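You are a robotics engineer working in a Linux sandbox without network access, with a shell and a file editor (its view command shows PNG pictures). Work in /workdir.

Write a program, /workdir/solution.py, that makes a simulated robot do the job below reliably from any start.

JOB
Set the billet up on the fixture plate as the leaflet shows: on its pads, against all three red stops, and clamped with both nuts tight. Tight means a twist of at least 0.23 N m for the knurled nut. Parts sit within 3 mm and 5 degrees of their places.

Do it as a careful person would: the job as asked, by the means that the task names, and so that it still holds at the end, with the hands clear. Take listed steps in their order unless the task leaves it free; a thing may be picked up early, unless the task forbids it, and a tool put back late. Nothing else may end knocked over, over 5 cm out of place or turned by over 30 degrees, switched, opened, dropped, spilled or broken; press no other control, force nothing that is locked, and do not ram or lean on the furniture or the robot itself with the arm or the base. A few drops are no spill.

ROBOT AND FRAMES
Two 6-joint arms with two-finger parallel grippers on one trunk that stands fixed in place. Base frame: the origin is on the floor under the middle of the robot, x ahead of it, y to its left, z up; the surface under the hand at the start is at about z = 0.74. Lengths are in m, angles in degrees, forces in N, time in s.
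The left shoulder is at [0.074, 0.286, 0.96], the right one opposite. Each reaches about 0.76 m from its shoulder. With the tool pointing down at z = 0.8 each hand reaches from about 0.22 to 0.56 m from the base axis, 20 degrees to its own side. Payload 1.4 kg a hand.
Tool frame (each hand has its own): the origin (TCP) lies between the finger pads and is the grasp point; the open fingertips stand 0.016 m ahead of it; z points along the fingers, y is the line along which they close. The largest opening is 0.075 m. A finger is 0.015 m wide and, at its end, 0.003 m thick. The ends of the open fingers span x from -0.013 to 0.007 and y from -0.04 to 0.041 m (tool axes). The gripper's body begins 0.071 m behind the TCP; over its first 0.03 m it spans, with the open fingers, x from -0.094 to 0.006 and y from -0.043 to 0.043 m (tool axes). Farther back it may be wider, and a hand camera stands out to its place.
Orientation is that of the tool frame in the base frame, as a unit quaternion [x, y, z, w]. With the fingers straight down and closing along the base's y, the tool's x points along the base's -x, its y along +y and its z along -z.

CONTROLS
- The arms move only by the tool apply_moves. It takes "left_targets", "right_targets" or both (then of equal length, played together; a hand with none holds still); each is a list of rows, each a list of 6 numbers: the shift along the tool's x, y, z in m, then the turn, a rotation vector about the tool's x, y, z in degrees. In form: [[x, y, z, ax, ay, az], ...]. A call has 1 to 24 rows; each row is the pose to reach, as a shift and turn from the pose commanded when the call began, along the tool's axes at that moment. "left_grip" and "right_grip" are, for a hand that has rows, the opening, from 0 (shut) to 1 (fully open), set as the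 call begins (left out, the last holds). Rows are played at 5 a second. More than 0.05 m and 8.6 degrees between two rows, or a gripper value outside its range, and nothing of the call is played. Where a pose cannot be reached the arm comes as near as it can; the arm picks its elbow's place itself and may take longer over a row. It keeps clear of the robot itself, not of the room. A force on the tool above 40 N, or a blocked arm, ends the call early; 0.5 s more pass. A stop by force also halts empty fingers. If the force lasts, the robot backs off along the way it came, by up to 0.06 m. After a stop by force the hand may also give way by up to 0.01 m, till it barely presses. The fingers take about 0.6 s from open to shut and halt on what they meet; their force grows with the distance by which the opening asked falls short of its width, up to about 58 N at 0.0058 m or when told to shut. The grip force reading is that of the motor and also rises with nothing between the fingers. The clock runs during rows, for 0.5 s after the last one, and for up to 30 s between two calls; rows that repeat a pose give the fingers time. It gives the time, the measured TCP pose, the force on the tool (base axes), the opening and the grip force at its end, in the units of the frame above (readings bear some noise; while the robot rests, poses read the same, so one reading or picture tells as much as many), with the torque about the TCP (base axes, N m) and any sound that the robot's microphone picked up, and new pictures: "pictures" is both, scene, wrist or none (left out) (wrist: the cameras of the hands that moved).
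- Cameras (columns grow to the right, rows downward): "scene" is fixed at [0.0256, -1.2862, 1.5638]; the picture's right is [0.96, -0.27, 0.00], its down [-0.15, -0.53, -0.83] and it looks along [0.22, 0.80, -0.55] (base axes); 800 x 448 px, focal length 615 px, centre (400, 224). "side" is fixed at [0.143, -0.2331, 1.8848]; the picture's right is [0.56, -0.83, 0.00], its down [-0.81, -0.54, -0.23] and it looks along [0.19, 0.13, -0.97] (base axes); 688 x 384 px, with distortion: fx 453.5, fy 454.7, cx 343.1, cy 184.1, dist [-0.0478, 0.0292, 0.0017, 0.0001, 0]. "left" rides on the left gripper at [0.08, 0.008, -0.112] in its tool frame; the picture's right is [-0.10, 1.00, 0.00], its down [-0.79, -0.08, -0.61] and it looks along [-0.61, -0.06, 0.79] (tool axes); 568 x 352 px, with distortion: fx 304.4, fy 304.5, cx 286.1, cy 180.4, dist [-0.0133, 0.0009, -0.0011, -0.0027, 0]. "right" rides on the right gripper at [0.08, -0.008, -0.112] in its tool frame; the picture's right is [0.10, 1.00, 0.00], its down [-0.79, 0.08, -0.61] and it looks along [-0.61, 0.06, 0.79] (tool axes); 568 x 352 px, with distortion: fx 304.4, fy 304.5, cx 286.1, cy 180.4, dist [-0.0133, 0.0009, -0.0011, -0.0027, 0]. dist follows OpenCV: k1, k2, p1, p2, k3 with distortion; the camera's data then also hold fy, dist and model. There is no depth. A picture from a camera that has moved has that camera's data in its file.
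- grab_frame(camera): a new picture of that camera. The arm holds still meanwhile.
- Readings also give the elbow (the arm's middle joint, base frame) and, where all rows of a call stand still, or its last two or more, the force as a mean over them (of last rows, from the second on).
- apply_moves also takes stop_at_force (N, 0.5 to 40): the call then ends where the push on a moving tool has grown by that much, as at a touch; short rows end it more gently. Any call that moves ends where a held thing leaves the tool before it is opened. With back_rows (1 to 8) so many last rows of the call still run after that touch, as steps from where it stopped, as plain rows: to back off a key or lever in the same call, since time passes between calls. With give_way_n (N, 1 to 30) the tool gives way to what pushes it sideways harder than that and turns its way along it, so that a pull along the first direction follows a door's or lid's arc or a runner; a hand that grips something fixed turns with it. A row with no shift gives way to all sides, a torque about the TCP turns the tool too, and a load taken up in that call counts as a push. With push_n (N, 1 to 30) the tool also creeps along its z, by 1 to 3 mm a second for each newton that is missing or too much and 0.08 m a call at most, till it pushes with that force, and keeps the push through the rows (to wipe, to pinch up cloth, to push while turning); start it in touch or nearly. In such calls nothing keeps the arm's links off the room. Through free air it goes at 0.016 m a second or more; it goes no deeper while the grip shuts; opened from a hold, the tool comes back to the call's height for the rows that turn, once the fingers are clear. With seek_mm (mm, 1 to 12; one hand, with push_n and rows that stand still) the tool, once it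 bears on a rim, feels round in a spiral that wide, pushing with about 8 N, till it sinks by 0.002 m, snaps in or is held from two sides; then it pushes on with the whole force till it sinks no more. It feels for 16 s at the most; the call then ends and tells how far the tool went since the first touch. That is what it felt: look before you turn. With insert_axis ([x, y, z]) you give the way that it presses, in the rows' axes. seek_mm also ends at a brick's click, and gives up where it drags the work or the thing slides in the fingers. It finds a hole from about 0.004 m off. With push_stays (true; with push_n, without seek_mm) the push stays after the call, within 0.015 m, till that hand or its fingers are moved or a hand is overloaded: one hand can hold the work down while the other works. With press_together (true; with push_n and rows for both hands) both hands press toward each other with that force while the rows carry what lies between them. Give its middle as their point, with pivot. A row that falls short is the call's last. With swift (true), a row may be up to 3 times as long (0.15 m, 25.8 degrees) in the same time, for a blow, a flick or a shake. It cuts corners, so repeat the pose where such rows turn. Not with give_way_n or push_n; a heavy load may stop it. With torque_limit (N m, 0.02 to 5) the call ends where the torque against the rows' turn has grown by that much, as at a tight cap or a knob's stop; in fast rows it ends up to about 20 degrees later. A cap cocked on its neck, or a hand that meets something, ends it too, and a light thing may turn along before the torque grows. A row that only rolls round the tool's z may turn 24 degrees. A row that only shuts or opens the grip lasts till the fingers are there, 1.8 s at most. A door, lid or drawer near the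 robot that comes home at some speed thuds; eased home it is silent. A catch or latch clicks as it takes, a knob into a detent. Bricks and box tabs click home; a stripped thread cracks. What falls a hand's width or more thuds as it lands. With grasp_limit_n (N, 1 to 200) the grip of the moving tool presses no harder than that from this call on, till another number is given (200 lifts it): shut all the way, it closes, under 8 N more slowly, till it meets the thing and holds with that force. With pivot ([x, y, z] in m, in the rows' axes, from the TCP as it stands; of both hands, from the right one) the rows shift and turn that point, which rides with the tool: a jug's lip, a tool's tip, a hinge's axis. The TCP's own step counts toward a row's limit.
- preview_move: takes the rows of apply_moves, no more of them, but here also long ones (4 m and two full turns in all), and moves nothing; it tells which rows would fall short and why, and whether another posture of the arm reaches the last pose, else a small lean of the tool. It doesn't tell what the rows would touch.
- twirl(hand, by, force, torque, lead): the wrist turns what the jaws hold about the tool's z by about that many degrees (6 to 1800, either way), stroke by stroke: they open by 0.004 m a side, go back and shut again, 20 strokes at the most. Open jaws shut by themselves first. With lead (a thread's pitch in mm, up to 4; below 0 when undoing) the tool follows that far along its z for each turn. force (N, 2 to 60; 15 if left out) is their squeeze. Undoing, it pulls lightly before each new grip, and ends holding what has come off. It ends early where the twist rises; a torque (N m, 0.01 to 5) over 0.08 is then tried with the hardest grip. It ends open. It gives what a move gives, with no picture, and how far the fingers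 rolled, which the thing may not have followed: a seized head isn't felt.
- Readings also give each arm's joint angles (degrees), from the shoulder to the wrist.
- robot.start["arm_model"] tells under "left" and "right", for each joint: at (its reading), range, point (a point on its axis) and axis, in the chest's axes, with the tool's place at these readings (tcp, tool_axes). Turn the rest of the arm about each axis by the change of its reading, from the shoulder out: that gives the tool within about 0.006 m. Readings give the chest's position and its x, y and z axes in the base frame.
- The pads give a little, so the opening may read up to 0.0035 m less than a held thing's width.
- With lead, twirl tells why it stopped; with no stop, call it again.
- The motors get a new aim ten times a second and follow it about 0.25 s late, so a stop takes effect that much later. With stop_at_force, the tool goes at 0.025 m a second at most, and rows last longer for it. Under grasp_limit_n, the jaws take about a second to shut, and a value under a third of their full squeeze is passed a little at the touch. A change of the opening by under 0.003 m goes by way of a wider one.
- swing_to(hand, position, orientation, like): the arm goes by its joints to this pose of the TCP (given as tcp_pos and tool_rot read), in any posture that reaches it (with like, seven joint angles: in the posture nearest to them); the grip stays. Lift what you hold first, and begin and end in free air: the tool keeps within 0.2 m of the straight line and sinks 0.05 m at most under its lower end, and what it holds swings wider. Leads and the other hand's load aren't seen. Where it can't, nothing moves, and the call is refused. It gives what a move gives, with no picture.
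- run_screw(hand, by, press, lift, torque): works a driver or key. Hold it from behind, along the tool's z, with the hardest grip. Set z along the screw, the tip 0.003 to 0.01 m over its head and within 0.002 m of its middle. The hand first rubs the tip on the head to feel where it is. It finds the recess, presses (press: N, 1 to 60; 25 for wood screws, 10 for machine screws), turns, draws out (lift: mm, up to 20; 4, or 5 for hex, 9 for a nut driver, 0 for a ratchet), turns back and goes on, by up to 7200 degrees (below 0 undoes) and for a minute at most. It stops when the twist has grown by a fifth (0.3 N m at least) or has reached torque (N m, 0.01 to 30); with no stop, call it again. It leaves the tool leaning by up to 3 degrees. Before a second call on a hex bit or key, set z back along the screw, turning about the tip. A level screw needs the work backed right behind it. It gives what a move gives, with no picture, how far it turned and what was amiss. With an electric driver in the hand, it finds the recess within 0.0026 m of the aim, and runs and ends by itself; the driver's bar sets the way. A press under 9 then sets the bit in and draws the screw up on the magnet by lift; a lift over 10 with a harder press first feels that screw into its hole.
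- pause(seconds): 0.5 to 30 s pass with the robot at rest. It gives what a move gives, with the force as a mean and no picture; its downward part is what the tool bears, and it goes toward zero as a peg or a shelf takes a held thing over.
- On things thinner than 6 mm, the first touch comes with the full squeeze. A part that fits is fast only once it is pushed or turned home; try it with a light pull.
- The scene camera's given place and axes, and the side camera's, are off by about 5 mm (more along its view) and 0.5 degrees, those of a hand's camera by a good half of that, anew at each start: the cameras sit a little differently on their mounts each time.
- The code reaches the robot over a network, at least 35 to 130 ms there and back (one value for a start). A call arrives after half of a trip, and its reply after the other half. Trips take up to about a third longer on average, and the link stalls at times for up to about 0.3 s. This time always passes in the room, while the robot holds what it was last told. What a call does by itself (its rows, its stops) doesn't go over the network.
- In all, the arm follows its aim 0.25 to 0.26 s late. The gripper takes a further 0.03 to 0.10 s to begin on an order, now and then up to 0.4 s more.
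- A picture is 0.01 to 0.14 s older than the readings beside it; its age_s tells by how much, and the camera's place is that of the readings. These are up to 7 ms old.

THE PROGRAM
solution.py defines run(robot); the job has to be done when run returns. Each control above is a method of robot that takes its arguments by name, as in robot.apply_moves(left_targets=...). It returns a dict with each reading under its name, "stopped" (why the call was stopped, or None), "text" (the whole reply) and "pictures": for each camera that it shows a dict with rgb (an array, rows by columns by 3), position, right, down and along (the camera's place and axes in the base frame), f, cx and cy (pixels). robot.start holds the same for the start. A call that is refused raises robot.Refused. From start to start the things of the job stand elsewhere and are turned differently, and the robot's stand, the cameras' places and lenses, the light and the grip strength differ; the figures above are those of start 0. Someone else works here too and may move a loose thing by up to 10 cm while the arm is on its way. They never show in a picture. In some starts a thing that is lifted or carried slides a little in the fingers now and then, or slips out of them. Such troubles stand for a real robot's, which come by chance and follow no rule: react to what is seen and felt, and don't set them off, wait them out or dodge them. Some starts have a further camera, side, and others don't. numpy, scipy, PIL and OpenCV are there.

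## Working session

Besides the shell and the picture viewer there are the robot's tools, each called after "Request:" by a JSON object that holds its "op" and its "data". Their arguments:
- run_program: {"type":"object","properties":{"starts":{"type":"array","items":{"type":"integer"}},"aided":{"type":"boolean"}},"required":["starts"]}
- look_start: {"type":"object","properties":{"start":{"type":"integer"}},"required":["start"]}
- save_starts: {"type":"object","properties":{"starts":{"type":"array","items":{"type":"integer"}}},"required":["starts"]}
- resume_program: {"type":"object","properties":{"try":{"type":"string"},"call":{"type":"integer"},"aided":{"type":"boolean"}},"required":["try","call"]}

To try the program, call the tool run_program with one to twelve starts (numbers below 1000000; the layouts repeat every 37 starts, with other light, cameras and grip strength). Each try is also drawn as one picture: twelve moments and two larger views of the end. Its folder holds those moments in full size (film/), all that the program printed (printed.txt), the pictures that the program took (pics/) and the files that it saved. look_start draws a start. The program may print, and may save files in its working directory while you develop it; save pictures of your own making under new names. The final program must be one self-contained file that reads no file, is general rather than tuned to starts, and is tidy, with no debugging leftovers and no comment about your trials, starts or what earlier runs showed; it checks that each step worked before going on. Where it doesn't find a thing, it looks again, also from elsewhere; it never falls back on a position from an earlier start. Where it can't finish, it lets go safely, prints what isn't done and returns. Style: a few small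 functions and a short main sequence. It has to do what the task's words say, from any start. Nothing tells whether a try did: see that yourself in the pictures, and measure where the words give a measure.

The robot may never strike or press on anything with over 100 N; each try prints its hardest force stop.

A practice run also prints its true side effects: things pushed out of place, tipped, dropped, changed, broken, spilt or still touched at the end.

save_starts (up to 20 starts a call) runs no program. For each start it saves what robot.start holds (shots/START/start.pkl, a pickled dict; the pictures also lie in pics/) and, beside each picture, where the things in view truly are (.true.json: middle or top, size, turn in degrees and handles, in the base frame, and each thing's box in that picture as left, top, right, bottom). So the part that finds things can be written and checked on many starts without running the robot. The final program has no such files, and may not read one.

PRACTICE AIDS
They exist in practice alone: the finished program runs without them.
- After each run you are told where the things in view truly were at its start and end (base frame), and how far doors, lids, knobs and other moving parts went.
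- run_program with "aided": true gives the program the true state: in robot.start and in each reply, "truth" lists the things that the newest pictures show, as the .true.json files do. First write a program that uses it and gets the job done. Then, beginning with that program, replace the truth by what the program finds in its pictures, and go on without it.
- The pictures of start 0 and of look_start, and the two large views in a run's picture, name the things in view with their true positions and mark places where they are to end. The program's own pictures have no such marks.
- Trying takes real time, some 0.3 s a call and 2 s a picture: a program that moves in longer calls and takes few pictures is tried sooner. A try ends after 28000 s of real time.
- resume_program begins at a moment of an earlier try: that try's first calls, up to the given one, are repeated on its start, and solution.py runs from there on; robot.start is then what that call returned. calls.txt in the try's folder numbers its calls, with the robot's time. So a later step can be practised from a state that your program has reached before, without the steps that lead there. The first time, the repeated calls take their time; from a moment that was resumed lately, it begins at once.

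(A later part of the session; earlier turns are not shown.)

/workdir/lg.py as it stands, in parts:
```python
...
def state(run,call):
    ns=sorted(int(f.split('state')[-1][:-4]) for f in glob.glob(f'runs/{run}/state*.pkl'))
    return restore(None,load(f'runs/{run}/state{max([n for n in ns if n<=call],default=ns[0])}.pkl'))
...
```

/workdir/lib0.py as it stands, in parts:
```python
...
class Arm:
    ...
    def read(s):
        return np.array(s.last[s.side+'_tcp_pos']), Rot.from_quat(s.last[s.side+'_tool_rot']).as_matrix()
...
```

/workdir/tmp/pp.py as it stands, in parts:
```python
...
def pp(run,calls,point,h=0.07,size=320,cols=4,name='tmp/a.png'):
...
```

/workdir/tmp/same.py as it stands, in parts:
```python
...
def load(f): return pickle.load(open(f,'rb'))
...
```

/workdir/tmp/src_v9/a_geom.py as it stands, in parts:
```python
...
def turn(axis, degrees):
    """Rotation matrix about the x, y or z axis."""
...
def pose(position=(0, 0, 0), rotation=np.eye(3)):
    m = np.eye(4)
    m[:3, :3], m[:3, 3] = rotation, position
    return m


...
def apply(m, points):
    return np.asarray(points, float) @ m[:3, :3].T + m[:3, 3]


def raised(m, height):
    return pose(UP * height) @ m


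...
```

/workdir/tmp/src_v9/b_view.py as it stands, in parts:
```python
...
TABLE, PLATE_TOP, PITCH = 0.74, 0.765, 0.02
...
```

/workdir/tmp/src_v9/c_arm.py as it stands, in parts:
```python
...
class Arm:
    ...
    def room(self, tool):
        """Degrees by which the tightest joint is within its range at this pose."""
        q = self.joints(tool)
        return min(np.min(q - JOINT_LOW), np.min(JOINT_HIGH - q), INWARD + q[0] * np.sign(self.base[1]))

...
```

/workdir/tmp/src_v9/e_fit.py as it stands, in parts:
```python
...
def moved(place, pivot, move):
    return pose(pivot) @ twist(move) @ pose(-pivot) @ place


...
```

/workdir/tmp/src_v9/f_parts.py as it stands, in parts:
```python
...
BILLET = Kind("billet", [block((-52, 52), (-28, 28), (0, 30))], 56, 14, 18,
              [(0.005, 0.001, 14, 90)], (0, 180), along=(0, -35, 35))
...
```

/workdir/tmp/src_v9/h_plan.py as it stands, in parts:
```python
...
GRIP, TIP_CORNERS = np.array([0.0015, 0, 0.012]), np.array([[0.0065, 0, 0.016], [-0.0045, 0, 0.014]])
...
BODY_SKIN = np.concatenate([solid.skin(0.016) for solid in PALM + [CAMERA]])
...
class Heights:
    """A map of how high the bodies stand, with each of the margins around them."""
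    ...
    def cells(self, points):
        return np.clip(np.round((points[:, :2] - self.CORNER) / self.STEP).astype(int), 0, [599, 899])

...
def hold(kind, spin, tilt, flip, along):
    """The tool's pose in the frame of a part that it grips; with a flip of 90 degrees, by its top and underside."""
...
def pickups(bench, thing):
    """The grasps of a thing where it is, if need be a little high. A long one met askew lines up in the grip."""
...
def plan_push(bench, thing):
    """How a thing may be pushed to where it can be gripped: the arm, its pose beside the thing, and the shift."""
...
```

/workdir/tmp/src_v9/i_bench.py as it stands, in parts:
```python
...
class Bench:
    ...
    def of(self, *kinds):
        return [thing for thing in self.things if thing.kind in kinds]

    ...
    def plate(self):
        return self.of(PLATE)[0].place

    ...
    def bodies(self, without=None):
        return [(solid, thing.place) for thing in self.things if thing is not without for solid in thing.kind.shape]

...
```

Request:
{"op": "run_program", "data": {"starts": [4000,4001,4002,4003,4004,4005,4006,4007,4019]}}

```text
start 4000: the program ran to its end; ended at 1842 s after 817 calls; force stops 0; side effects: none; picture: runs/049_start4000/film.png
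truly, at the start (base frame, m): rest pad middle [0.238, 0.353, 0.753], turned -120.0 degrees; rest pad middle [0.4, 0.187, 0.753], turned -41.0 degrees; rest pad middle [0.227, 0.094, 0.753], turned 118.0 degrees; stop pin middle [0.596, 0.347, 0.762], turned -165.0 degrees; stop pin middle [0.539, 0.171, 0.762], turned -92.0 degrees; stop pin middle [0.473, 0.162, 0.762], turned 121.0 degrees; heel pillar middle [0.287, 0.364, 0.769], turned -176.0 degrees; heel pillar middle [0.496, 0.116, 0.769], turned 140.0 degrees; flat billet middle [0.548, -0.061, 0.755], turned -47.0 degrees; strap clamp middle [0.286, -0.205, 0.746], turned 71.0 degrees; clamp washer middle [0.552, -0.192, 0.76], turned -120.0 degrees; strap clamp middle [0.289, -0.351, 0.746], turned -103.0 degrees; clamp washer middle [0.523, -0.241, 0.76], turned -120.0 degrees; knurled nut middle [0.487, -0.332, 0.75], turned -35.0 degrees; knurled nut middle [0.564, -0.321, 0.75], turned 97.0 degrees; locator rack middle [0.39, 0.29, 0.75], turned -90.0 degrees
truly, at the end (base frame, m): rest pad middle [0.39, 0.04, 0.764], turned -165.0 degrees; rest pad middle [0.35, 0.04, 0.764], turned -56.0 degrees; rest pad middle [0.37, -0.04, 0.764], turned 133.0 degrees; stop pin middle [0.411, 0.02, 0.774], turned 152.0 degrees; stop pin middle [0.411, -0.04, 0.774], turned -120.0 degrees; stop pin middle [0.37, 0.06, 0.774], turned 121.0 degrees; heel pillar middle [0.37, 0.12, 0.779], turned 79.0 degrees; heel pillar middle [0.37, -0.12, 0.78], turned 97.0 degrees; flat billet middle [0.375, 0.0, 0.793], turned -90.0 degrees; strap clamp middle [0.371, 0.085, 0.814], turned 89.0 degrees; clamp washer middle [0.37, 0.08, 0.822], turned -92.0 degrees; strap clamp middle [0.371, -0.086, 0.814], turned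 -90.0 degrees; clamp washer middle [0.37, -0.081, 0.822], turned -91.0 degrees; knurled nut middle [0.37, -0.08, 0.835], turned 34.0 degrees; knurled nut middle [0.37, 0.08, 0.835], turned 142.0 degrees; locator rack middle [0.39, 0.29, 0.75], turned -90.0 degrees
The billet is set up and clamped.

start 4001: the program ran to its end; ended at 1890 s after 833 calls; force stops 0; side effects: none; picture: runs/049_start4001/film.png
truly, at the start (base frame, m): rest pad middle [0.32, 0.384, 0.753], turned 70.0 degrees; rest pad middle [0.404, 0.26, 0.761], turned -91.0 degrees; rest pad middle [0.286, 0.039, 0.753], turned -90.0 degrees; stop pin middle [0.287, 0.329, 0.762], turned 173.0 degrees; stop pin middle [0.441, 0.157, 0.748], turned -179.0 degrees; stop pin middle [0.311, 0.152, 0.762], turned -73.0 degrees; heel pillar middle [0.592, 0.14, 0.769], turned -119.0 degrees; heel pillar middle [0.52, -0.051, 0.769], turned -108.0 degrees; flat billet middle [0.583, -0.164, 0.755], turned -22.0 degrees; strap clamp middle [0.308, -0.392, 0.746], turned 51.0 degrees; clamp washer middle [0.569, -0.305, 0.76], turned -64.0 degrees; strap clamp middle [0.396, -0.298, 0.746], turned 169.0 degrees; clamp washer middle [0.594, -0.356, 0.76], turned -64.0 degrees; knurled nut middle [0.463, -0.231, 0.75], turned 17.0 degrees; knurled nut middle [0.46, -0.403, 0.75], turned -175.0 degrees; locator rack middle [0.454, 0.259, 0.75], turned -91.0 degrees
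truly, at the end (base frame, m): rest pad middle [0.4, -0.01, 0.764], turned -151.0 degrees; rest pad middle [0.42, -0.09, 0.764], turned -105.0 degrees; stop pin middle [0.42, 0.011, 0.774], turned 115.0 degrees; stop pin middle [0.461, -0.09, 0.774], turned 22.0 degrees; stop pin middle [0.461, -0.03, 0.774], turned -101.0 degrees; heel pillar middle [0.42, 0.07, 0.779], turned -179.0 degrees; heel pillar middle [0.42, -0.17, 0.78], turned -47.0 degrees; flat billet middle [0.425, -0.049, 0.793], turned 89.0 degrees; strap clamp middle [0.421, 0.035, 0.814], turned 90.0 degrees; clamp washer middle [0.42, -0.131, 0.822], turned -33.0 degrees; strap clamp middle [0.42, -0.136, 0.814], turned -89.0 degrees; clamp washer middle [0.42, 0.03, 0.822], turned -19.0 degrees; knurled nut middle [0.42, -0.13, 0.835], turned 153.0 degrees; knurled nut middle [0.42, 0.03, 0.835], turned -111.0 degrees; locator rack middle [0.454, 0.259, 0.75], turned -91.0 degrees; washer stand middle [0.58, -0.33, 0.751], turned -64.0 degrees
The billet is set up and clamped.

start 4002: the program ran to its end; ended at 1971 s after 849 calls; force stops 0; side effects: none; picture: runs/049_start4002/film.png
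truly, at the start (base frame, m): rest pad middle [0.461, 0.247, 0.753], turned -91.0 degrees; rest pad middle [0.186, 0.227, 0.753], turned -68.0 degrees; rest pad middle [0.184, 0.112, 0.753], turned -124.0 degrees; stop pin middle [0.51, 0.333, 0.762], turned 90.0 degrees; stop pin middle [0.446, 0.183, 0.762], turned 37.0 degrees; stop pin middle [0.351, 0.111, 0.762], turned 119.0 degrees; heel pillar middle [0.526, 0.181, 0.769], turned -12.0 degrees; heel pillar middle [0.207, 0.344, 0.769], turned 154.0 degrees; flat billet middle [0.475, 0.105, 0.755], turned -13.0 degrees; strap clamp middle [0.222, -0.176, 0.746], turned -80.0 degrees; clamp washer middle [0.459, -0.325, 0.76], turned -70.0 degrees; strap clamp middle [0.261, -0.296, 0.746], turned 101.0 degrees; clamp washer middle [0.478, -0.377, 0.76], turned -70.0 degrees; knurled nut middle [0.45, -0.074, 0.75], turned -146.0 degrees; knurled nut middle [0.355, -0.409, 0.75], turned 15.0 degrees; locator rack middle [0.34, 0.24, 0.75], turned -90.0 degrees
truly, at the end (base frame, m): rest pad middle [0.3, -0.01, 0.764], turned 173.0 degrees; rest pad middle [0.32, -0.09, 0.764], turned -93.0 degrees; stop pin middle [0.361, -0.03, 0.774], turned 45.0 degrees; stop pin middle [0.36, -0.09, 0.774], turned 37.0 degrees; stop pin middle [0.32, 0.011, 0.774], turned 168.0 degrees; heel pillar middle [0.32, -0.17, 0.78], turned -72.0 degrees; heel pillar middle [0.32, 0.07, 0.78], turned 80.0 degrees; flat billet middle [0.325, -0.049, 0.793], turned -90.0 degrees; strap clamp middle [0.321, 0.035, 0.814], turned 90.0 degrees; clamp washer middle [0.32, -0.13, 0.822], turned -40.0 degrees; strap clamp middle [0.319, -0.135, 0.814], turned -90.0 degrees; clamp washer middle [0.32, 0.03, 0.822], turned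 -8.0 degrees; knurled nut middle [0.32, 0.03, 0.835], turned -95.0 degrees; knurled nut middle [0.32, -0.13, 0.835], turned 69.0 degrees; locator rack middle [0.34, 0.24, 0.75], turned -90.0 degrees; washer stand middle [0.467, -0.35, 0.751], turned -69.0 degrees
The billet is set up and clamped.

start 4003: the program ran to its end; ended at 1857 s after 828 calls; force stops 0; side effects: none; picture: runs/049_start4003/film.png
truly, at the start (base frame, m): rest pad middle [0.209, 0.132, 0.753], turned -158.0 degrees; rest pad middle [0.292, 0.149, 0.761], turned -92.0 degrees; rest pad middle [0.244, 0.023, 0.753], turned 10.0 degrees; stop pin middle [0.296, 0.029, 0.762], turned 171.0 degrees; stop pin middle [0.188, 0.04, 0.762], turned 137.0 degrees; stop pin middle [0.437, -0.017, 0.762], turned 132.0 degrees; heel pillar middle [0.459, 0.065, 0.769], turned 152.0 degrees; heel pillar middle [0.512, -0.001, 0.769], turned 174.0 degrees; flat billet middle [0.469, -0.235, 0.755], turned 66.0 degrees; strap clamp middle [0.28, -0.355, 0.746], turned -47.0 degrees; clamp washer middle [0.454, -0.366, 0.76], turned -95.0 degrees; strap clamp middle [0.226, -0.462, 0.746], turned -28.0 degrees; clamp washer middle [0.449, -0.422, 0.76], turned -95.0 degrees; knurled nut middle [0.355, -0.479, 0.75], turned -135.0 degrees; knurled nut middle [0.325, -0.608, 0.75], turned -11.0 degrees; washer stand middle [0.452, -0.394, 0.751], turned -95.0 degrees
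truly, at the end (base frame, m): rest pad middle [0.34, -0.11, 0.764], turned -173.0 degrees; rest pad middle [0.3, -0.11, 0.764], turned -152.0 degrees; rest pad middle [0.32, -0.19, 0.764], turned -36.0 degrees; stop pin middle [0.361, -0.13, 0.774], turned 136.0 degrees; stop pin middle [0.32, -0.089, 0.774], turned -135.0 degrees; stop pin middle [0.361, -0.19, 0.774], turned 101.0 degrees; heel pillar middle [0.32, -0.03, 0.779], turned 91.0 degrees; heel pillar middle [0.32, -0.27, 0.779], turned -141.0 degrees; flat billet middle [0.325, -0.149, 0.793], turned 89.0 degrees; strap clamp middle [0.32, -0.063, 0.814], turned 91.0 degrees; clamp washer middle [0.321, -0.07, 0.822], turned -32.0 degrees; strap clamp middle [0.319, -0.237, 0.814], turned -90.0 degrees; clamp washer middle [0.319, -0.23, 0.822], turned -64.0 degrees; knurled nut middle [0.32, -0.23, 0.835], turned -86.0 degrees; knurled nut middle [0.32, -0.07, 0.835], turned 87.0 degrees; washer stand middle [0.45, -0.393, 0.751], turned -94.0 degrees
The billet is set up and clamped.

start 4004: the program ran to its end; ended at 1929 s after 852 calls; force stops 0; side effects: none; picture: runs/049_start4004/film.png
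truly, at the start (base frame, m): rest pad middle [0.365, 0.377, 0.753], turned 100.0 degrees; rest pad middle [0.424, 0.237, 0.761], turned -99.0 degrees; rest pad middle [0.331, 0.122, 0.753], turned 170.0 degrees; stop pin middle [0.473, 0.353, 0.762], turned 160.0 degrees; stop pin middle [0.348, 0.191, 0.762], turned -7.0 degrees; stop pin middle [0.608, 0.076, 0.762], turned 42.0 degrees; heel pillar middle [0.295, 0.078, 0.769], turned -142.0 degrees; heel pillar middle [0.659, -0.056, 0.769], turned 160.0 degrees; flat billet middle [0.568, -0.003, 0.755], turned 149.0 degrees; strap clamp middle [0.305, -0.28, 0.746], turned -77.0 degrees; clamp washer middle [0.556, -0.338, 0.76], turned -73.0 degrees; strap clamp middle [0.392, -0.25, 0.746], turned 32.0 degrees; clamp washer middle [0.573, -0.392, 0.76], turned -73.0 degrees; knurled nut middle [0.549, -0.253, 0.75], turned -73.0 degrees; knurled nut middle [0.322, -0.403, 0.75], turned -50.0 degrees; locator rack middle [0.474, 0.229, 0.75], turned -99.0 degrees
truly, at the end (base frame, m): rest pad middle [0.44, -0.01, 0.764], turned 55.0 degrees; rest pad middle [0.4, -0.01, 0.764], turned -159.0 degrees; stop pin middle [0.461, -0.03, 0.774], turned 117.0 degrees; stop pin middle [0.42, 0.011, 0.774], turned -36.0 degrees; stop pin middle [0.46, -0.09, 0.774], turned 27.0 degrees; heel pillar middle [0.42, 0.07, 0.779], turned 173.0 degrees; heel pillar middle [0.42, -0.17, 0.78], turned 175.0 degrees; flat billet middle [0.425, -0.049, 0.793], turned 90.0 degrees; strap clamp middle [0.42, -0.136, 0.814], turned -89.0 degrees; clamp washer middle [0.419, -0.13, 0.822], turned -42.0 degrees; strap clamp middle [0.421, 0.036, 0.814], turned 90.0 degrees; clamp washer middle [0.42, 0.03, 0.822], turned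 -11.0 degrees; knurled nut middle [0.42, 0.03, 0.835], turned -24.0 degrees; knurled nut middle [0.42, -0.13, 0.835], turned 34.0 degrees; locator rack middle [0.474, 0.229, 0.75], turned -99.0 degrees; washer stand middle [0.561, -0.364, 0.751], turned -72.0 degrees
The billet is set up and clamped.

start 4005: the program ran to its end; ended at 2039 s after 887 calls; force stops 0; side effects: none; picture: runs/049_start4005/film.png
truly, at the start (base frame, m): rest pad middle [0.49, 0.356, 0.753], turned -4.0 degrees; rest pad middle [0.344, 0.285, 0.753], turned -128.0 degrees; rest pad middle [0.292, 0.103, 0.753], turned 155.0 degrees; stop pin middle [0.509, 0.031, 0.762], turned -32.0 degrees; stop pin middle [0.296, -0.005, 0.762], turned 151.0 degrees; stop pin middle [0.59, 0.065, 0.762], turned 44.0 degrees; heel pillar middle [0.557, 0.114, 0.769], turned -20.0 degrees; heel pillar middle [0.513, -0.092, 0.769], turned 25.0 degrees; flat billet middle [0.609, -0.029, 0.755], turned -137.0 degrees; strap clamp middle [0.324, -0.315, 0.746], turned -108.0 degrees; clamp washer middle [0.638, -0.292, 0.76], turned -94.0 degrees; strap clamp middle [0.401, -0.398, 0.746], turned -89.0 degrees; clamp washer middle [0.635, -0.348, 0.76], turned -94.0 degrees; knurled nut middle [0.388, -0.281, 0.75], turned -84.0 degrees; knurled nut middle [0.515, -0.366, 0.75], turned -64.0 degrees; locator rack middle [0.46, 0.243, 0.75], turned -105.0 degrees
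truly, at the end (base frame, m): rest pad middle [0.4, -0.01, 0.764], turned -80.0 degrees; rest pad middle [0.42, -0.09, 0.764], turned -42.0 degrees; stop pin middle [0.461, -0.03, 0.774], turned -45.0 degrees; stop pin middle [0.42, 0.011, 0.774], turned -170.0 degrees; stop pin middle [0.46, -0.09, 0.774], turned 28.0 degrees; heel pillar middle [0.42, 0.07, 0.78], turned -93.0 degrees; heel pillar middle [0.42, -0.17, 0.779], turned 24.0 degrees; flat billet middle [0.425, -0.049, 0.793], turned -90.0 degrees; strap clamp middle [0.419, -0.136, 0.814], turned -90.0 degrees; clamp washer middle [0.42, -0.13, 0.822], turned -64.0 degrees; strap clamp middle [0.42, 0.034, 0.814], turned 90.0 degrees; clamp washer middle [0.42, 0.03, 0.822], turned -48.0 degrees; knurled nut middle [0.42, 0.03, 0.835], turned 3.0 degrees; knurled nut middle [0.42, -0.13, 0.835], turned -23.0 degrees; locator rack middle [0.46, 0.243, 0.75], turned -105.0 degrees
The billet is set up and clamped.

start 4006: the program ran to its end; ended at 2003 s after 894 calls; force stops 1, the hardest at 40 N; side effects: none; picture: runs/049_start4006/film.png
truly, at the start (base frame, m): rest pad middle [0.333, 0.368, 0.753], turned 47.0 degrees; rest pad middle [0.294, 0.118, 0.753], turned -24.0 degrees; rest pad middle [0.338, 0.241, 0.753], turned -37.0 degrees; stop pin middle [0.286, 0.245, 0.762], turned 157.0 degrees; stop pin middle [0.282, 0.337, 0.762], turned -168.0 degrees; stop pin middle [0.579, 0.088, 0.762], turned 94.0 degrees; heel pillar middle [0.669, 0.039, 0.769], turned 5.0 degrees; heel pillar middle [0.55, 0.35, 0.769], turned -161.0 degrees; flat billet middle [0.614, -0.16, 0.755], turned -10.0 degrees; strap clamp middle [0.321, -0.269, 0.746], turned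 -60.0 degrees; clamp washer middle [0.628, -0.279, 0.76], turned -103.0 degrees; strap clamp middle [0.315, -0.406, 0.746], turned -69.0 degrees; clamp washer middle [0.615, -0.333, 0.76], turned -103.0 degrees; knurled nut middle [0.552, -0.286, 0.75], turned 92.0 degrees; knurled nut middle [0.488, -0.383, 0.75], turned -20.0 degrees; locator rack middle [0.44, 0.29, 0.75], turned -90.0 degrees
truly, at the end (base frame, m): rest pad middle [0.4, 0.04, 0.764], turned -88.0 degrees; rest pad middle [0.42, -0.04, 0.764], turned -24.0 degrees; stop pin middle [0.461, 0.02, 0.774], turned 136.0 degrees; stop pin middle [0.42, 0.061, 0.774], turned 117.0 degrees; stop pin middle [0.46, -0.04, 0.774], turned 80.0 degrees; heel pillar middle [0.42, 0.12, 0.78], turned -10.0 degrees; heel pillar middle [0.42, -0.12, 0.779], turned 124.0 degrees; flat billet middle [0.425, 0.001, 0.793], turned 90.0 degrees; strap clamp middle [0.419, -0.083, 0.814], turned -90.0 degrees; clamp washer middle [0.419, -0.08, 0.822], turned -77.0 degrees; strap clamp middle [0.42, 0.084, 0.814], turned 90.0 degrees; clamp washer middle [0.421, 0.079, 0.822], turned -64.0 degrees; knurled nut middle [0.42, 0.08, 0.835], turned 153.0 degrees; knurled nut middle [0.42, -0.08, 0.835], turned 30.0 degrees; locator rack middle [0.44, 0.29, 0.75], turned -90.0 degrees; washer stand middle [0.62, -0.306, 0.751], turned -105.0 degrees
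The billet is set up and clamped.

start 4007: the program ran to its end; ended at 1957 s after 844 calls; force stops 0; side effects: none; picture: runs/049_start4007/film.png
truly, at the start (base frame, m): rest pad middle [0.35, 0.314, 0.753], turned 166.0 degrees; rest pad middle [0.429, 0.293, 0.761], turned -78.0 degrees; rest pad middle [0.29, 0.249, 0.753], turned 113.0 degrees; stop pin middle [0.603, 0.148, 0.762], turned -24.0 degrees; stop pin middle [0.319, 0.125, 0.762], turned -99.0 degrees; stop pin middle [0.436, 0.193, 0.762], turned 163.0 degrees; heel pillar middle [0.303, 0.084, 0.769], turned -137.0 degrees; heel pillar middle [0.645, 0.107, 0.769], turned 101.0 degrees; flat billet middle [0.607, -0.031, 0.755], turned 35.0 degrees; strap clamp middle [0.308, -0.321, 0.746], turned -75.0 degrees; clamp washer middle [0.584, -0.234, 0.76], turned -108.0 degrees; strap clamp middle [0.479, -0.375, 0.746], turned 56.0 degrees; clamp washer middle [0.566, -0.287, 0.76], turned -108.0 degrees; knurled nut middle [0.507, -0.152, 0.75], turned 82.0 degrees; knurled nut middle [0.434, -0.209, 0.75], turned 47.0 degrees; locator rack middle [0.478, 0.303, 0.75], turned -78.0 degrees
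truly, at the end (base frame, m): rest pad middle [0.44, 0.04, 0.764], turned 137.0 degrees; rest pad middle [0.4, 0.04, 0.764], turned 161.0 degrees; rest pad middle [0.42, -0.04, 0.764], turned 38.0 degrees; stop pin middle [0.46, -0.04, 0.774], turned -54.0 degrees; stop pin middle [0.42, 0.061, 0.774], turned -66.0 degrees; stop pin middle [0.461, 0.02, 0.774], turned 160.0 degrees; heel pillar middle [0.42, -0.12, 0.779], turned 118.0 degrees; heel pillar middle [0.42, 0.12, 0.779], turned 56.0 degrees; flat billet middle [0.425, 0.001, 0.793], turned 89.0 degrees; strap clamp middle [0.42, -0.087, 0.814], turned -90.0 degrees; clamp washer middle [0.42, 0.08, 0.822], turned -65.0 degrees; strap clamp middle [0.421, 0.084, 0.814], turned 89.0 degrees; clamp washer middle [0.419, -0.08, 0.822], turned -78.0 degrees; knurled nut middle [0.42, -0.08, 0.835], turned 145.0 degrees; knurled nut middle [0.42, 0.08, 0.835], turned 13.0 degrees; locator rack middle [0.478, 0.303, 0.75], turned -78.0 degrees
The billet is set up and clamped.

start 4019: the program ran to its end; ended at 2126 s after 1007 calls; force stops 0; side effects: none; picture: runs/049_start4019/film.png
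truly, at the start (base frame, m): rest pad middle [0.43, 0.289, 0.753], turned 137.0 degrees; rest pad middle [0.399, 0.236, 0.753], turned -58.0 degrees; rest pad middle [0.381, 0.184, 0.753], turned 17.0 degrees; stop pin middle [0.401, 0.119, 0.762], turned 83.0 degrees; stop pin middle [0.425, -0.161, 0.762], turned 2.0 degrees; stop pin middle [0.502, 0.08, 0.762], turned -156.0 degrees; heel pillar middle [0.762, 0.086, 0.769], turned 72.0 degrees; heel pillar middle [0.387, -0.104, 0.769], turned -116.0 degrees; flat billet middle [0.651, -0.076, 0.755], turned -53.0 degrees; strap clamp middle [0.521, -0.439, 0.746], turned 145.0 degrees; clamp washer middle [0.664, -0.236, 0.76], turned -109.0 degrees; strap clamp middle [0.416, -0.381, 0.746], turned 115.0 degrees; clamp washer middle [0.645, -0.289, 0.76], turned -109.0 degrees; knurled nut middle [0.53, -0.281, 0.75], turned 162.0 degrees; knurled nut middle [0.515, -0.358, 0.75], turned -31.0 degrees; locator rack middle [0.54, 0.19, 0.75], turned -90.0 degrees
truly, at the end (base frame, m): rest pad middle [0.52, -0.14, 0.765], turned 91.0 degrees; rest pad middle [0.54, -0.06, 0.765], turned -88.0 degrees; rest pad middle [0.5, -0.06, 0.765], turned 2.0 degrees; stop pin middle [0.52, -0.04, 0.774], turned 129.0 degrees; stop pin middle [0.56, -0.14, 0.774], turned 2.0 degrees; stop pin middle [0.56, -0.08, 0.774], turned -171.0 degrees; heel pillar middle [0.762, 0.086, 0.769], turned 72.0 degrees; heel pillar middle [0.387, -0.104, 0.769], turned -116.0 degrees; flat billet middle [0.734, -0.065, 0.755], turned -47.0 degrees; strap clamp middle [0.521, -0.439, 0.746], turned 145.0 degrees; clamp washer middle [0.664, -0.236, 0.76], turned -109.0 degrees; strap clamp middle [0.416, -0.381, 0.746],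 turned 115.0 degrees; clamp washer middle [0.645, -0.289, 0.76], turned -109.0 degrees; knurled nut middle [0.53, -0.281, 0.75], turned 162.0 degrees; knurled nut middle [0.515, -0.358, 0.75], turned -31.0 degrees; locator rack middle [0.54, 0.19, 0.75], turned -90.0 degrees
Not done: a billet is not in its place. Still to be set: billet, heel pillar, strap, washer, nut.
```

View /workdir/runs/049_start4019/film.png

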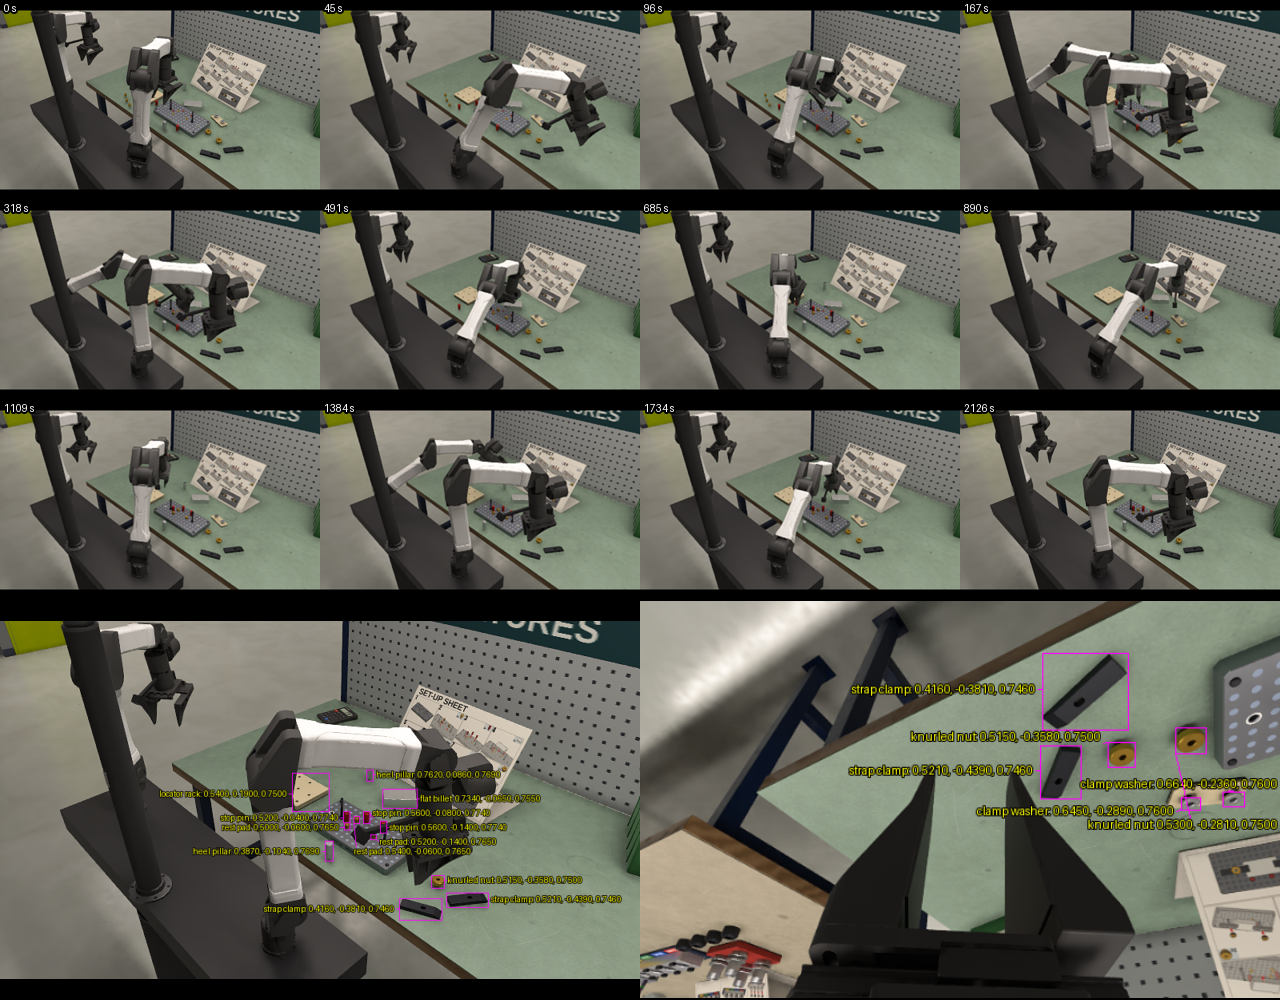

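```bash
cd /workdir; cat tmp/uv.py tmp/pp.py; ls runs/049_start4019; ls runs/049_start4019/pics | wc -l; sed -n '385,390p' runs/049_start4019/calls.txt | cut -c1-250
```

```text
exec(open('lg.py').read())
import json,os
def ubench(run):
    B=state('034_start80',0); V={}
    for f in sorted(glob.glob(f'runs/{run}/pics/*.png')):
        c,side=os.path.basename(f)[:-4].split('_'); c=int(c)
        if c==0: continue
        J=json.load(open(f[:-4]+'.json')); J['rgb']=cv2.imread(f)[:,:,::-1].copy(); v=View(J); A=B.arms[side=='left']
        v.arm,v.q,v.opening=A,inverse(A.base,v.pose@inv(A.mount)),.075; V[c]=v
    cache=f'tmp/cal_{run}.pkl'
    if not os.path.exists(cache):
        S=list(V.values())[:42]
        for A in B.arms: A.adopt(MODEL_GUESS)
        G={v:guess_plate(v.arm.locate(v)) for v in S}
        own=lambda A:sorted((v for v in S if v.arm is A),key=lambda v:-G[v][0])
        for A in B.arms:
            sv=[v for v in S[:28] if v.arm is A]; A.table,A.tips=table_colour(sv),find_fingertips(sv,A.mount)
            A.sight(own(A)[:8],[G[v][1] for v in own(A)],(0.008,0.006,0.003),(0.03,6))
        P=calibrate(B.arms,max(G.values(),key=lambda g:g[0])[1])
        for A in B.arms: A.sight(map(A.locate,own(A)),itertools.repeat(P),(0.008,0.004),(0.005,1))
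        P=calibrate(B.arms,P); pickle.dump((P,[(A.model,A.table) for A in B.arms]),open(cache,'wb'))
    P,M=load(cache)
    for A,(m,t) in zip(B.arms,M): A.adopt(m); A.table=t
    B.things=[B.things[0],Thing(PLATE,P)]
    for v in V.values(): v.arm.locate(v)
    return B,V
def snap(B,v):
    cam,n=sight_plate(v,B.plate); v.n=n
    if cam is not None: v.pose=cam
    return v
from dev import *
def pp(run,calls,point,h=0.07,size=320,cols=4,name='tmp/a.png'):
    ims=[]
    for c in calls:
        for f in glob.glob(f'runs/{run}/pics/{c:03d}_*.png'):
            rgb=cv2.imread(f)[:,:,::-1]; J=json.load(open(f[:-4]+'.json'))
            try: uv=proj(J,[point])[0]
            except Exception as e: print(J); raise
            r=int(h*J['f']/np.linalg.norm(np.array(J['position'])-point)); u,v=np.clip(uv,[0,0],[568,352]).astype(int)
            im=np.pad(rgb,((400,400),(400,400),(0,0)))[v+400-r:v+400+r,u+400-r:u+400+r]
            im=(255*(cv2.resize(im,(size,size),interpolation=cv2.INTER_CUBIC)/255)**.75).astype(np.uint8); cv2.putText(im,str(c),(4,16),0,.6,(255,255,0),2); ims.append(im)
    sheet(ims,cols,name)
calls.txt
film
film.png
pics
printed.txt
solution.py
700
385 877.5 s apply_moves
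386 878.3 s apply_moves
387 879.2 s apply_moves
388 883.1 s apply_moves
389 887.1 s apply_moves
390 887.9 s apply_moves
```

```bash
cd /workdir && ls runs/049_start4019/pics/*.png | sed 's/.*\///; s/.png//' | awk -F_ '$1>=370 && $1<=450' | tr '\n' ' '; cat > tmp/x.py <<'E'
exec(open('tmp/pp.py').read())
import glob,os
cs=[int(os.path.basename(f).split('_')[0]) for f in sorted(glob.glob('runs/049_start4019/pics/*.png'))]
cs=[c for c in cs if 372<=c<=440][:12]
pp('049_start4019',cs,np.array([.69,-.07,.755]),h=.16,size=300)
E
python - < tmp/x.py
```

```text
374_right 387_right 389_right 395_left 397_left 400_left 405_left 412_right 416_left 420_right 422_right 427_left 430_right 432_right 436_left 440_right 443_right 449_right 
```

View /workdir/tmp/a.png

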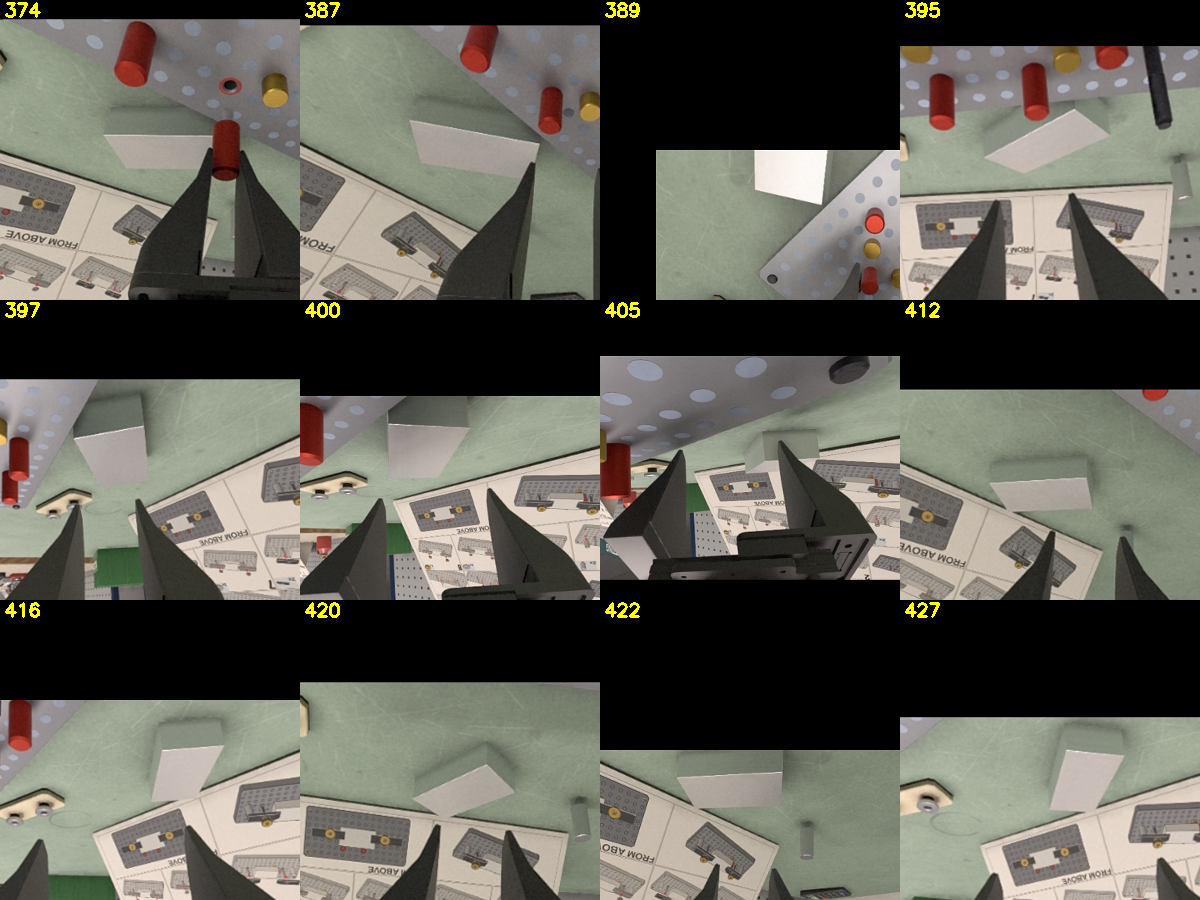

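```bash
cd /workdir && cat > tmp/far.py <<'E'
exec(open('lg.py').read())
def farbench(x=.734,y=-.065,yaw=-47):
    B=state('048_start3057',383)
    off=B.plate[:3,3]-[.52,-.1,PLATE_TOP]
    b=B.of(BILLET)[0]; b.place=pose(np.array([x,y,TABLE])+off,turn('z',yaw)); b.seated=False
    return B,b
E
cat > tmp/x.py <<'E'
exec(open('tmp/far.py').read())
B,b=farbench()
print([(t.kind.name[:4],t.seated) for t in B.things])
print(len(pickups(B,b)))
try: print(plan_push(B,b))
except Trouble as e: print(e)
H=Heights(B.bodies(b))
# any orientation: grasps by the near end
res=[]
for A in B.arms:
  for spin,tilt,along,yaw,roll,rise in itertools.product((0,180),range(40,76,3),(-35,35,-44,44),range(-40,41,8),range(-36,37,6),(0,.007)):
    tool=hold(BILLET,spin,tilt,0,along); tool=moved(tool,apply(tool,GRIP),np.r_[0,0,0,roll,0,yaw]); T=raised(b.place,rise)@tool
    r=A.room(T)
    if r>0:
        P=apply(T,BODY_SKIN); i,j=H.cells(P).T; d=(P[:,2]-H.maps[i,j,0]).min()
        res.append((round(d*1000,1),round(r,1),A.side,spin,tilt,along,yaw,roll,rise))
print(len(res)); 
for r in sorted(res,reverse=True)[:25]: print(r)
E
time python - < tmp/x.py
```

```text
[('trun', False), ('plat', False), ('leaf', False), ('bill', False), ('stra', False), ('stra', False), ('nut', False), ('nut', False), ('stop', True), ('stop', True), ('stop', True), ('wash', False), ('wash', False), ('heel', False), ('heel', False), ('rack', False), ('wash', False), ('pad', True), ('pad', True), ('pad', True)]
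0
no way was found to move the billet
2912
(11.6, 5.4, 'left', 0, 55, -44, -16, 36, 0.007)
(11.6, 2.1, 'left', 0, 52, -44, -8, 36, 0.007)
(11.4, 0.9, 'left', 0, 58, -44, -24, 36, 0.007)
(10.6, 10.7, 'right', 0, 40, -44, 0, 36, 0.007)
(5.4, 3.5, 'left', 0, 55, -44, -8, 30, 0.007)
(5.3, 10.8, 'left', 0, 58, -44, -16, 36, 0.007)
(5.3, 9.8, 'left', 0, 55, -44, -8, 36, 0.007)
(5.3, 0.6, 'left', 0, 58, -35, -16, 36, 0.007)
(5.1, 8.3, 'right', 0, 40, -35, 0, 36, 0.007)
(5.0, 5.6, 'left', 0, 61, -44, -24, 36, 0.007)
(4.8, 11.0, 'right', 0, 43, -44, 0, 36, 0.007)
(4.6, 4.9, 'left', 0, 55, -44, -16, 36, 0)
(4.6, 1.4, 'left', 0, 52, -44, -8, 36, 0)
(4.4, 0.2, 'left', 0, 58, -44, -24, 36, 0)
(4.0, 3.3, 'left', 0, 58, -44, -16, 30, 0.007)
(3.6, 10.6, 'right', 0, 40, -44, 0, 36, 0)
(3.6, 5.2, 'right', 0, 43, 35, 16, 36, 0.007)
(3.3, 3.5, 'right', 0, 40, -44, 8, 30, 0.007)
(1.7, 8.9, 'right', 180, 40, 44, -40, 36, 0.007)
(1.7, 3.3, 'right', 180, 40, 35, -40, 36, 0.007)
(1.6, 5.2, 'right', 0, 46, 44, 16, 36, 0.007)
(1.3, 0.6, 'right', 0, 49, 35, 8, 36, 0.007)
(-0.5, 5.6, 'right', 0, 40, -44, 24, 24, 0.007)
(-0.5, 2.0, 'right', 0, 40, -35, 24, 24, 0.007)
(-0.6, 10.1, 'right', 0, 49, -44, 0, 36, 0.007)
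real	0m11.474s
user	0m11.485s
sys	0m0.144s
```

```bash
cd /workdir && cat lay.py; cat tmp/feas.py | head -30; grep -h -c "no longer where" runs/04[278]_*/notes.txt | tr '\n' ' '; cat tmp/load.txt | head -5
```

```text
import sys,time,pickle,glob,json
for f in ('a_geom','b_view','c_arm','d_shapes','e_fit','f_parts','g_find','h_plan'): exec(open(f'src/{f}.py').read())
from dev import load,sheet,overlay
exec(open('src/x_exp.py').read())
np.set_printoptions(precision=3,suppress=True,linewidth=220)
def layout(st):
    T={}
    for f in glob.glob(f'shots/{st}/pics/*.true.json'):
        for t in json.load(open(f))['things']: T[t['name'],tuple(t['centre'])]=t
    class Rb: start=load(f'shots/{st}/start.pkl')
    arms=[Arm(Rb,s) for s in ('right','left')]
    p=load('tmp/plates.pkl')[st]
    return arms,pose([p[0],p[1],PLATE_TOP]),[Thing(*truth_place(t)) for t in T.values()]
import sys,time,pickle,glob,json
for f in sorted(glob.glob('src/[a-w]_*.py'))+['src/x_dev.py','src/x_exp.py']: exec(open(f).read())
from dev import load
def note(*a,**k): pass
def layout(st):
    T={}
    for f in glob.glob(f'shots/{st}/pics/*.true.json'):
        for t in json.load(open(f))['things']: T[t['name'],tuple(t['centre'])]=t
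    class Rb: start=load(f'shots/{st}/start.pkl')
    B=Bench(Rb); p=load('tmp/plates.pkl')[st]; p=[round((p[0]-.02)/.05)*.05+.02,round(p[1]/.05)*.05]
    B.things+=[Thing(PLATE,pose([*p,PLATE_TOP]))]+[Thing(*truth_place(t)) for t in T.values() if t['name']!='leaflet']
    return B
rng=np.random.default_rng(1); out=open('tmp/feas.txt','w')
for st in range(37):
    B=layout(st); row=[]
    for kind in STEPS:
        for t in B.loose(kind):
            c0=min([g.cost for g in pickups(B,t).values()],default=99); p0=t.place; cs=[]
            H=Heights(B.bodies(t))
            for _ in range(40):
                if len(cs)>=(2 if kind is not WASHER else 0): break
                p=pose(turn('z',rng.uniform(0,360))[:,0]*rng.uniform(.05,.1)+UP*(TABLE-apply(p0,kind.corners)[:,2].min()))@p0
                P=apply(p,kind.skin); P[:,2]=TABLE
                if H.margin(P,-.001)<.01 or P[:,0].min()<B.plate[0,3]-.15: continue
                t.place=p; cs.append((round(min([g.cost for g in pickups(B,t).values()],default=99)),np.round(t.centre[:2],2).tolist(),round(heading(p[:,0]))))
            t.place=p0
            if c0>6: row.append(f'\n    ORIG {kind.name} {c0:.0f} {np.round(t.centre[:2],2)}')
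            row+=[f'\n    moved {kind.name} {c}' for c in cs if c[0]>12]
        for t,s in zip(B.loose(kind),B.free_seats(kind)): t.place,t.seated=s,True
    print(st,B.plate[:2,3],len(B.things),*row,file=out,flush=True)
1 1 0 3 4 1 1 0 1 0 1 0 0 0 0 0 1 1 1 0 0 0 3 0 0 0 20:47:10 321 0.91 0.50 0.71 2/131 20946 2
20:47:40 318 0.62 0.47 0.69 1/127 20965 2
20:48:10 571 0.52 0.45 0.68 2/147 21010 18
20:48:40 630 0.46 0.44 0.67 2/147 21019 18
20:49:10 765 1.10 0.60 0.72 2/147 21028 18
```

```bash
cd /workdir && cat tmp/feas.txt | tr -d '\n' | sed 's/    / | /g' | sed -E 's/([0-9]+ \[ ?0\.[0-9]+ +-?0\.[0-9]* *\] [0-9]+)/\n\1/g' | grep "|" | cut -c1-330
cat > tmp/mv.py <<'E'
import pickle,glob,numpy as np
# loose things that jumped between two pictures while lying on the table
for f in sorted(glob.glob('runs/0[2-4]*/log.pkl')):
    if f<'runs/024': continue
    L=pickle.load(open(f,'rb')); first={}; out=[]
    T=[(l['call'],l['truth']) for l in L if l.get('truth')]
    grips=[l['call'] for l in L if 'line' in l and ('gripped' in l['line'] or 'pushed' in l['line'])]
    seen={}
    for c,tr in T:
        for t in tr:
            k=t['name']; p=np.array(t['centre'])
            seen.setdefault(k,[])
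            if not any(np.linalg.norm(p-q)<.01 for q,_ in seen[k]):
                seen[k].append((p,c))
    for k,v in seen.items():
        for p,c in v:
            if c>100 and p[2]<.772:
                near=[(np.linalg.norm(p-q),q) for q,d in v if d<100 and abs(q[2]-p[2])<.001]
                if near and .03<min(n[0] for n in near)<.11 and not any(c-25<g<c for g in grips): q=min(near,key=lambda n:n[0])[1]; out.append(f'{k} {q[:2]} by {np.round((p-q)[:2]*1000)}')
    if out: print(f[5:-8],out)
E
python - < tmp/mv.py
```

```text
182 [ 0.47 -0.05] 18 |  ORIG billet 6 [ 0.6  -0.15] |  moved billet (16, [0.68, -0.19], 111) |  moved billet (20, [0.65, -0.11], 111)
185 [ 0.42 -0.05] 186 [ 0.32 -0.05] 18 |  ORIG strap 99 [ 0.22 -0.18]
1823 [ 0.52 -0.1 ] 18 |  ORIG billet 14 [ 0.65 -0.08] |  moved billet (99, [0.69, -0.12], -53) |  moved billet (99, [0.71, -0.1], -53) |  ORIG heel pillar 12 [0.76 0.09]
1826 [ 0.42 -0.1 ] 18 |  ORIG pad 9 [0.4  0.06] |  moved billet (15, [0.67, -0.16], -67)
27 [ 0.47 -0.1 ] 18 |  moved stop (99, [0.76, -0.14], 55) |  moved billet (18, [0.68, -0.14], -59) |  moved billet (99, [0.67, -0.08], -59)
28 [ 0.52 -0.05] 17 |  ORIG billet 14 [ 0.67 -0.03] |  moved billet (99, [0.69, 0.02], 78) |  moved billet (99, [0.71, 0.01], 78)
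1831 [ 0.52 -0.05] 18 |  moved billet (99, [0.7, -0.02], -10)
026_start2 ['strap clamp [ 0.428 -0.456] by [-68. -62.]']
027_start10 ['knurled nut [ 0.552 -0.286] by [23. 74.]']
030_start18 ['strap clamp [ 0.314 -0.39 ] by [-57.  52.]']
030_start28 ['knurled nut [ 0.627 -0.431] by [-51.  50.]']
031_start22 ['strap clamp [ 0.343 -0.259] by [ 52. -40.]']
034_start2 ['knurled nut [ 0.429 -0.337] by [-53. -23.]']
034_start28 ['strap clamp [ 0.384 -0.335] by [ 30. -26.]']
042_start2005 ['knurled nut [ 0.325 -0.608] by [-71.  30.]']
042_start2009 ['strap clamp [ 0.479 -0.375] by [-77.  19.]']
048_start3070 ['strap clamp [ 0.315 -0.328] by [-36.   8.]']
```

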